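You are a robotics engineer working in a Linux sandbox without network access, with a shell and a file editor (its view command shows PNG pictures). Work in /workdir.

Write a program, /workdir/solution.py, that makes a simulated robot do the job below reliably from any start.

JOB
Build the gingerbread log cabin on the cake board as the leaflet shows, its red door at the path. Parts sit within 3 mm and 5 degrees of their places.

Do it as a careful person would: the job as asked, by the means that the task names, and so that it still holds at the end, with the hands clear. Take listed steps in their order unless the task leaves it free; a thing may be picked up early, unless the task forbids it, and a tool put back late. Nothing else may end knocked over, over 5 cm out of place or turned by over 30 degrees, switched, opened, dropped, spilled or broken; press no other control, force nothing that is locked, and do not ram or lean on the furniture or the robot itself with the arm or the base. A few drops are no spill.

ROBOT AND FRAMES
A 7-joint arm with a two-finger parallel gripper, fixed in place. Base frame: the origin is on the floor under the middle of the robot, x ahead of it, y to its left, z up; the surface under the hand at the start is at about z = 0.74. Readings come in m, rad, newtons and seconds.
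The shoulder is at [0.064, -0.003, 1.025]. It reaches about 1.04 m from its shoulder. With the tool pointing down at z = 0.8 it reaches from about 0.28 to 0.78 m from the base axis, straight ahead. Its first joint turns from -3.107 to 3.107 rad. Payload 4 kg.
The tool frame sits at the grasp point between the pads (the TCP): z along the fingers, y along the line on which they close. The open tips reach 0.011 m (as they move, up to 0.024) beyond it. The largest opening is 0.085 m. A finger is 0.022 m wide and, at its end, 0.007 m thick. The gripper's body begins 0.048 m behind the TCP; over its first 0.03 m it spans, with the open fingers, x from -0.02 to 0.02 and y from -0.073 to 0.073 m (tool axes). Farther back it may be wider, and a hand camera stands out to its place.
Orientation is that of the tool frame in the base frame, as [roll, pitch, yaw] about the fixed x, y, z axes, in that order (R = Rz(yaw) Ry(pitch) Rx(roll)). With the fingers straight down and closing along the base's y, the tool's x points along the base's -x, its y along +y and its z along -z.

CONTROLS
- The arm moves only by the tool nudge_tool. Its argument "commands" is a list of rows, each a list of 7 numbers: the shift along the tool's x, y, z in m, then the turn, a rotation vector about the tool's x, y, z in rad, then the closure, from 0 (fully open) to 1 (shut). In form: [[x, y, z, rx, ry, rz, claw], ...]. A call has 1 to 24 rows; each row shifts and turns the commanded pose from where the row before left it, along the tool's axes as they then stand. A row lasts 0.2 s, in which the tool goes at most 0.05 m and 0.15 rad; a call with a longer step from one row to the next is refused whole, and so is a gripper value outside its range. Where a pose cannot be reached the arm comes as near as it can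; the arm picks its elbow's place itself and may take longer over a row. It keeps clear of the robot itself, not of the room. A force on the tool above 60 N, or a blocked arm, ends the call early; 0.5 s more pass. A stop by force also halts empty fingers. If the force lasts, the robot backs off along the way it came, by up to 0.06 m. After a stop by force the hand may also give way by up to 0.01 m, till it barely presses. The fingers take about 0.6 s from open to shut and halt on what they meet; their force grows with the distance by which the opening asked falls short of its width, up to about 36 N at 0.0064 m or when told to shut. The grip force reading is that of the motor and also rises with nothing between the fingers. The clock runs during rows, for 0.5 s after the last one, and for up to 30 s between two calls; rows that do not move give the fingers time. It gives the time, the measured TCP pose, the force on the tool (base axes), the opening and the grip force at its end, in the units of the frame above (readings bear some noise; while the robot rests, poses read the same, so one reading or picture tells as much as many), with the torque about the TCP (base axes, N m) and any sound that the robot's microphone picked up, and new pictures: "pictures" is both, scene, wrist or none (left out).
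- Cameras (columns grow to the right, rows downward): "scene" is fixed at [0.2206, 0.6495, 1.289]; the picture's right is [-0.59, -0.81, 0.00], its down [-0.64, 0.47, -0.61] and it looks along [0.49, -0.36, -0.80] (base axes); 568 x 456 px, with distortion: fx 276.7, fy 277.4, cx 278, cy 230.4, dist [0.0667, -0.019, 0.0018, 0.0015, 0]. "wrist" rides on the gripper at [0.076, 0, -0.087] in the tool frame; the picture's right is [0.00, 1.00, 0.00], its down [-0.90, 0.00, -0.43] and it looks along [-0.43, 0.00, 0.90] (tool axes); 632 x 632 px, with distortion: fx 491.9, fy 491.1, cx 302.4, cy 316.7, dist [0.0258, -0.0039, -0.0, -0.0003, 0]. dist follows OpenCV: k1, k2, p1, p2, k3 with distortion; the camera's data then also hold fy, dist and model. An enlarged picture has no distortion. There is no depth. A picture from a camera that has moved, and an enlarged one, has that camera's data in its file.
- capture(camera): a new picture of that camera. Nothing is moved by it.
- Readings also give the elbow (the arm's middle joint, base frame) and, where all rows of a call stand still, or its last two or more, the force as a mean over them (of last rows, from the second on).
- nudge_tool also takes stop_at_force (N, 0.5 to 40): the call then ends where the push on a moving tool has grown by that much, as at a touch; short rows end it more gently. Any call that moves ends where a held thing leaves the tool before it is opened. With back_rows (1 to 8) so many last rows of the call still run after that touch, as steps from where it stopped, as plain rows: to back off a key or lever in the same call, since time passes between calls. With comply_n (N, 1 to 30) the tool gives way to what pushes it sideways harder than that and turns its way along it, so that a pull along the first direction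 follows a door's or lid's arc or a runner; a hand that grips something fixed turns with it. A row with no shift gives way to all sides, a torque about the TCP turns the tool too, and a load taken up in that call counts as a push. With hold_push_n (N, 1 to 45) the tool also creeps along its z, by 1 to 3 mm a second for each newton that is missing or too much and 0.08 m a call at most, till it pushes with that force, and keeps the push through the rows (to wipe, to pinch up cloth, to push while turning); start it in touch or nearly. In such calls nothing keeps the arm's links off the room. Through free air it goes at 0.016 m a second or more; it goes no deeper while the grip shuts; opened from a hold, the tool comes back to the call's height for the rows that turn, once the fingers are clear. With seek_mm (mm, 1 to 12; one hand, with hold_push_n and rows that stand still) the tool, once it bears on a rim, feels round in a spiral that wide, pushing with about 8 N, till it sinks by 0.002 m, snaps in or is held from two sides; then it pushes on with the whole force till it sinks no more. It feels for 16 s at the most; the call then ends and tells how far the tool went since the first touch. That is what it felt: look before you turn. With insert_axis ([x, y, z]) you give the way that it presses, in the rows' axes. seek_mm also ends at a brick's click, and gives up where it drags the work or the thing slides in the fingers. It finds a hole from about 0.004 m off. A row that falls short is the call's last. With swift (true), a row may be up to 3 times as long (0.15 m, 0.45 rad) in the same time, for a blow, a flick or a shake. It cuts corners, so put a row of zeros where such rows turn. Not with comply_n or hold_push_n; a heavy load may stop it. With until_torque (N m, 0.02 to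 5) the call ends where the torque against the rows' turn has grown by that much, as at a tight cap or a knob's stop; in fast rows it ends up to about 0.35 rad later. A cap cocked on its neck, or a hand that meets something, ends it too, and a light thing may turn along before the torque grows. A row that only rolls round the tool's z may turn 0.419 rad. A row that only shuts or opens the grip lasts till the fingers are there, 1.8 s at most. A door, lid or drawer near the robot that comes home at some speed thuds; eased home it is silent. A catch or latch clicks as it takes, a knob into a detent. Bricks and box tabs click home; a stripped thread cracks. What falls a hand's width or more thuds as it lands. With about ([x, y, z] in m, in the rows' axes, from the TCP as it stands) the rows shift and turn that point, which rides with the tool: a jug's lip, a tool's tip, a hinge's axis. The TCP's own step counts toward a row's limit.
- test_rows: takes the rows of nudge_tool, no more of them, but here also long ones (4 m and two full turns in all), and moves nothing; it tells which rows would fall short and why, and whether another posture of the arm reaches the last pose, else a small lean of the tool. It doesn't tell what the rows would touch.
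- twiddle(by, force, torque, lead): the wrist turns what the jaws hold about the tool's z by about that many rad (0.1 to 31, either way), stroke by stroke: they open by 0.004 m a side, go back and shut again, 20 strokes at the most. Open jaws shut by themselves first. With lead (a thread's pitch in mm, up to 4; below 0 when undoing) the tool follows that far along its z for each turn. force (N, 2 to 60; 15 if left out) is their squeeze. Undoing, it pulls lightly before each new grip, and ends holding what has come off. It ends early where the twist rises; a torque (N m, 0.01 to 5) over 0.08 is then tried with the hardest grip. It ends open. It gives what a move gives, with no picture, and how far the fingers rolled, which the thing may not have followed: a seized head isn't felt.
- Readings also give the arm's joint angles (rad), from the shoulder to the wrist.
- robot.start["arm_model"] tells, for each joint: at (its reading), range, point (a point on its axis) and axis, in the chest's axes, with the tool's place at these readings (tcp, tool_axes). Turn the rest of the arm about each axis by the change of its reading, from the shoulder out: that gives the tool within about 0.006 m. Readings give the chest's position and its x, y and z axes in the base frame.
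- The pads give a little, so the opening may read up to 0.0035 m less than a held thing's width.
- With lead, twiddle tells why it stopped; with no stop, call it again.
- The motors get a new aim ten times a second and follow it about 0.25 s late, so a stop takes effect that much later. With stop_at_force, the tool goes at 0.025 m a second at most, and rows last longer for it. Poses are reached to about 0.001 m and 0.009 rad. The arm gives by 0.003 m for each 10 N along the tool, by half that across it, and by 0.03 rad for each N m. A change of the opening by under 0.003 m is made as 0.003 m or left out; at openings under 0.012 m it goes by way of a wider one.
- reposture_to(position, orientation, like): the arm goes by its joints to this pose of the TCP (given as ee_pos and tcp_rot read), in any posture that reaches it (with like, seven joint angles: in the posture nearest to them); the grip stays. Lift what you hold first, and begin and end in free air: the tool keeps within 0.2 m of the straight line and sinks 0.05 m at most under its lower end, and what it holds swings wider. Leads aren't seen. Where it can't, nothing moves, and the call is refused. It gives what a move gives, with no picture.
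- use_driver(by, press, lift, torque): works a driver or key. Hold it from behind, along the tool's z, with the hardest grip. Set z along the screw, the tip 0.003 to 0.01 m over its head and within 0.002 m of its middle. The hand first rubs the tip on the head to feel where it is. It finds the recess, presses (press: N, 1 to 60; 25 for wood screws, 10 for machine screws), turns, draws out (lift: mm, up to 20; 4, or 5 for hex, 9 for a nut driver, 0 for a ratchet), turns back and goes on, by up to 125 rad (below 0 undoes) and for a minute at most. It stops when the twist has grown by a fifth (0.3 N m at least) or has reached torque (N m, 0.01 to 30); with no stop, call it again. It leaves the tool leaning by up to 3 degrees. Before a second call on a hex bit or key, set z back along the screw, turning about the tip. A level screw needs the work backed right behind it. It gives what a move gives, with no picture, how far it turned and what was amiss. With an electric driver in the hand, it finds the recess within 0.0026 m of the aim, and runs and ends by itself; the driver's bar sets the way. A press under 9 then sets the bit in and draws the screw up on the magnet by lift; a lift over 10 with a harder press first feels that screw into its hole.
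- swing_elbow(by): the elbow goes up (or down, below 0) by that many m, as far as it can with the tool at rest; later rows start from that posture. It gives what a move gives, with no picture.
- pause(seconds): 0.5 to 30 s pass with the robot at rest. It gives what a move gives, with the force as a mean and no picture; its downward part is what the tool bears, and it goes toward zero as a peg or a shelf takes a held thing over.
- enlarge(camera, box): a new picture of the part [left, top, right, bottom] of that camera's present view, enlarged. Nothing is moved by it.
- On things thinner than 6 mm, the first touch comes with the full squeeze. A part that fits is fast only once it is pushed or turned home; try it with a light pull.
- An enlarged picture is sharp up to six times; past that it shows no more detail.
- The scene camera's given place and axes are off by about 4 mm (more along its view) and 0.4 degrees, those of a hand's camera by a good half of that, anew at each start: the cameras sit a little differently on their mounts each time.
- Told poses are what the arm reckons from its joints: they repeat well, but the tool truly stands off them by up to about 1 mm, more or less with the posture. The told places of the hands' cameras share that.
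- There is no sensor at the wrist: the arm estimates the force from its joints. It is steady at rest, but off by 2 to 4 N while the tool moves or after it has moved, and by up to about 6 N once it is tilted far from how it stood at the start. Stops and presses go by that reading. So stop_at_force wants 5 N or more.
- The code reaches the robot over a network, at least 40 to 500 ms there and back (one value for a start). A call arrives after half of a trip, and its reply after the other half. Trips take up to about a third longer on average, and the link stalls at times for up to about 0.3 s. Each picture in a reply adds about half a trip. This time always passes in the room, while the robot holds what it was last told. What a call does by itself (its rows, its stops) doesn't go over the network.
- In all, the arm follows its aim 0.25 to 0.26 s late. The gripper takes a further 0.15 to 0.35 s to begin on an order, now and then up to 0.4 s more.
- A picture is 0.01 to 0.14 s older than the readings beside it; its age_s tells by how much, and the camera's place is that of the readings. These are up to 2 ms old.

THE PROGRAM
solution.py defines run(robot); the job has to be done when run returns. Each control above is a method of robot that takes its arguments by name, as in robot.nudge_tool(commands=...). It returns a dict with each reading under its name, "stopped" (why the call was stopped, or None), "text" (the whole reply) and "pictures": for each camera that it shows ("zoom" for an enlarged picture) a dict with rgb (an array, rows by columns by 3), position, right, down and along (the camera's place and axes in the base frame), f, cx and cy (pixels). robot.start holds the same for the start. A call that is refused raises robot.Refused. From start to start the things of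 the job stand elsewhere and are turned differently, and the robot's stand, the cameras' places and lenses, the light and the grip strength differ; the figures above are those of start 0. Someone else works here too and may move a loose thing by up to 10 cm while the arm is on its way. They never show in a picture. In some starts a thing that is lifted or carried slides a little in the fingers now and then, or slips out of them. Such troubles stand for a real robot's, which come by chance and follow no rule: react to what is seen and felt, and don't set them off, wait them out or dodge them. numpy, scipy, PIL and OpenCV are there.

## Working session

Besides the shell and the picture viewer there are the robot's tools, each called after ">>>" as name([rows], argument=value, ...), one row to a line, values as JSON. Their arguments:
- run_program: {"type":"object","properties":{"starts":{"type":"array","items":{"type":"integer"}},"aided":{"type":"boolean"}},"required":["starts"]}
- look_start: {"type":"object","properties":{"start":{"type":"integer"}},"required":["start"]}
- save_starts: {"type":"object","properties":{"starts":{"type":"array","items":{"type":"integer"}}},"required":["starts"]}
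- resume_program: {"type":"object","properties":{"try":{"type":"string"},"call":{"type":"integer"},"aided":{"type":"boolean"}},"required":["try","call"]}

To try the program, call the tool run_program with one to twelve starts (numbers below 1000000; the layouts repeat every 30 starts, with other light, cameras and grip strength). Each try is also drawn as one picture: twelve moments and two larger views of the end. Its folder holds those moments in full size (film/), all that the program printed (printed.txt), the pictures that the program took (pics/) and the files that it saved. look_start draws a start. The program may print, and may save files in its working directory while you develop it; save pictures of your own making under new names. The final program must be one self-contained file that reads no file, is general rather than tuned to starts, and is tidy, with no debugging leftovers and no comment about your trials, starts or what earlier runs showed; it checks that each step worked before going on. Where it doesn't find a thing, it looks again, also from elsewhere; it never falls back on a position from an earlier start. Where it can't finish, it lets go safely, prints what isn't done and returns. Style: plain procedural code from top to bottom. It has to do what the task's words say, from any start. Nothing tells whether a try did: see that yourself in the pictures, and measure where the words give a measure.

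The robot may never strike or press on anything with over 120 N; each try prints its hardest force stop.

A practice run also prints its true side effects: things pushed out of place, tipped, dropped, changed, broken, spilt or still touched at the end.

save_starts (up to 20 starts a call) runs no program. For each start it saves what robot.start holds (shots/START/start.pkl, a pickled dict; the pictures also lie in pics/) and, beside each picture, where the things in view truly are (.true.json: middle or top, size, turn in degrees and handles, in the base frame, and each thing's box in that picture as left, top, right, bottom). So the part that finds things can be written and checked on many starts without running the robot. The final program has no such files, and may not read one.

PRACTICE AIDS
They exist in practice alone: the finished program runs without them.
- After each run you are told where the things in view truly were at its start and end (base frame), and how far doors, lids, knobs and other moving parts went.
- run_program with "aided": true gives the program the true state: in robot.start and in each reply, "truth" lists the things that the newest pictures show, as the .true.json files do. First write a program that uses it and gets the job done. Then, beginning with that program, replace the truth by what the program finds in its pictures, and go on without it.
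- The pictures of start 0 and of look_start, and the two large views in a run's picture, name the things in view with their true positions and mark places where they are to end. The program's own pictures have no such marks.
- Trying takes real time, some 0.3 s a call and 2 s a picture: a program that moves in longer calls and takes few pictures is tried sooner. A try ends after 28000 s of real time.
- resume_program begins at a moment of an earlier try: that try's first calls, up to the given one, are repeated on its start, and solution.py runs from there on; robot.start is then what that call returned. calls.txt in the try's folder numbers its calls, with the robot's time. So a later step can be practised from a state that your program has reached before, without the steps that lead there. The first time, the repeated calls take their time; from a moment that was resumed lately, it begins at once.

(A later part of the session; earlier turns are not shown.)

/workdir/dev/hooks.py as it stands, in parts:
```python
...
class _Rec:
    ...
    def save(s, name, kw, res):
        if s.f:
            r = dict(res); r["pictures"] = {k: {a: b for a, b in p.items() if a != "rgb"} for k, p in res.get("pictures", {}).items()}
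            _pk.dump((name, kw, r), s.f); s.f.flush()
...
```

```bash
cd /workdir && cat > dev/sheet2.py <<'E'
from PIL import Image, ImageDraw
import glob,sys
runs=sys.argv[1:]
size=260;cols=6
m=Image.new('RGB',(cols*size,size*2*len(runs)))
for r,run in enumerate(runs):
    fs=sorted(glob.glob(f'/workdir/runs/{run}/pics/*_wrist.png'))
    fs=fs[14:25]+fs[-1:]
    for i,f in enumerate(fs):
        im=Image.open(f).resize((size,size)); ImageDraw.Draw(im).text((4,4),run[-3:]+' '+f.split('/')[-1][:3],fill=(255,255,0))
        m.paste(im,(size*(i%cols),size*(2*r+i//cols)))
m.save(f'/workdir/dev/a_{runs[0][-3:]}.png')
E
python3 dev/sheet2.py 045_start425 045_start427; python3 dev/sheet2.py 046_start430 047_start441
```

```text
(no output)
```

View /workdir/dev/a_425.png

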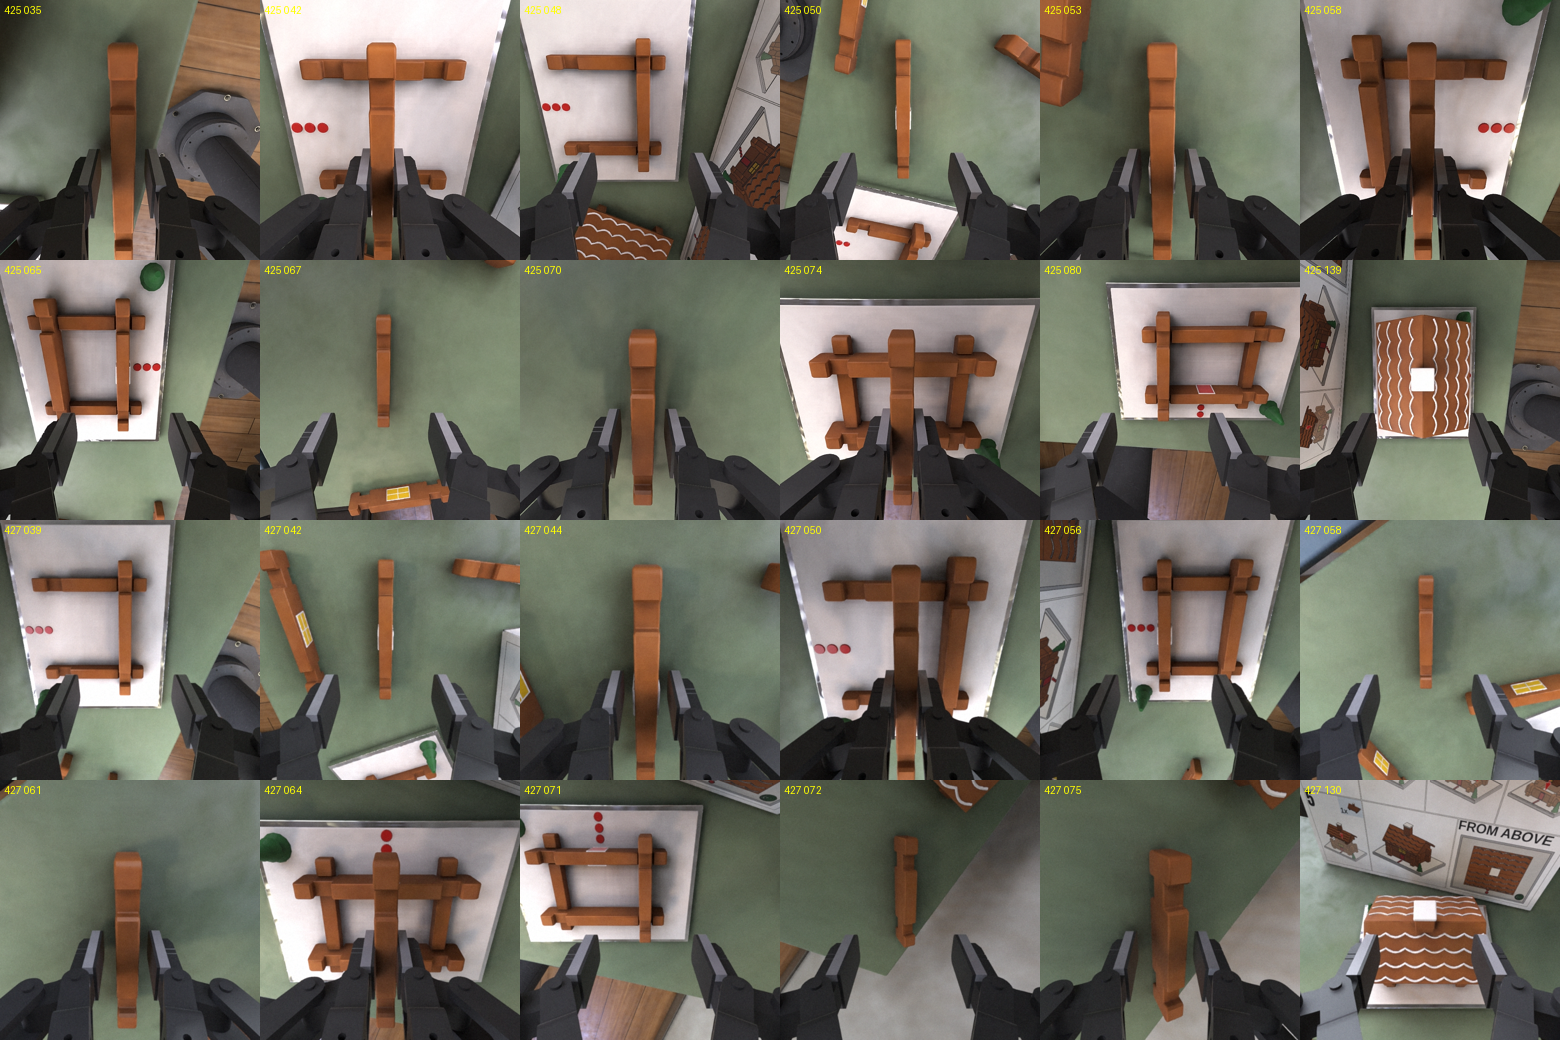

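View /workdir/dev/a_430.png

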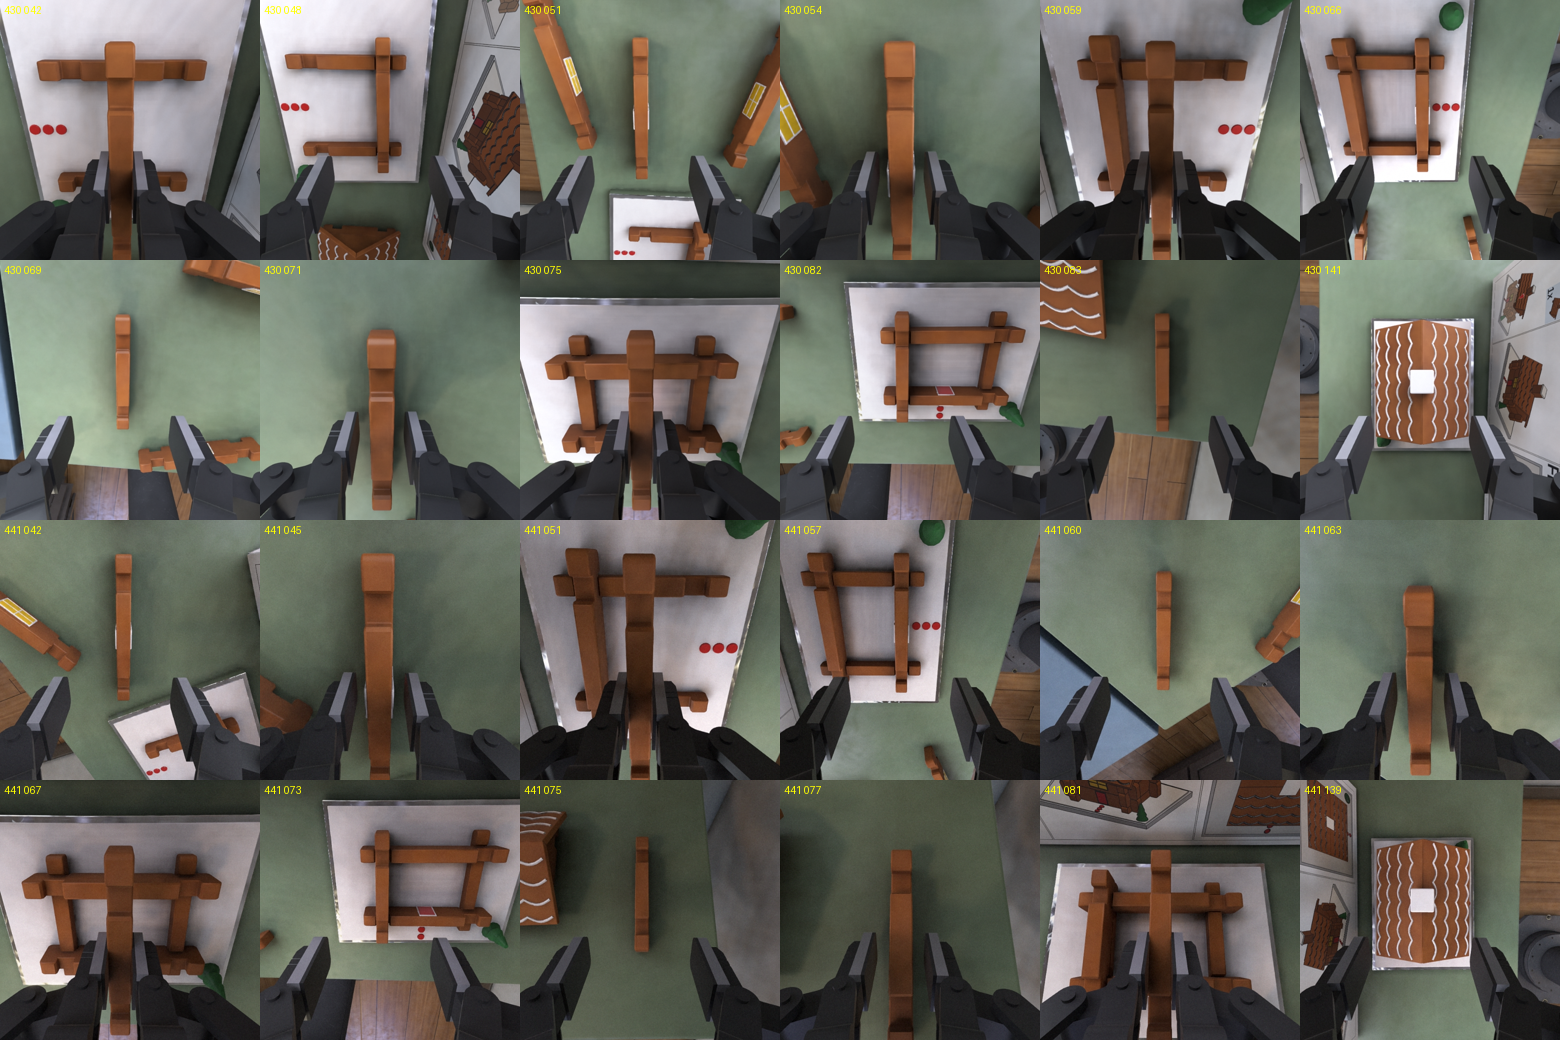

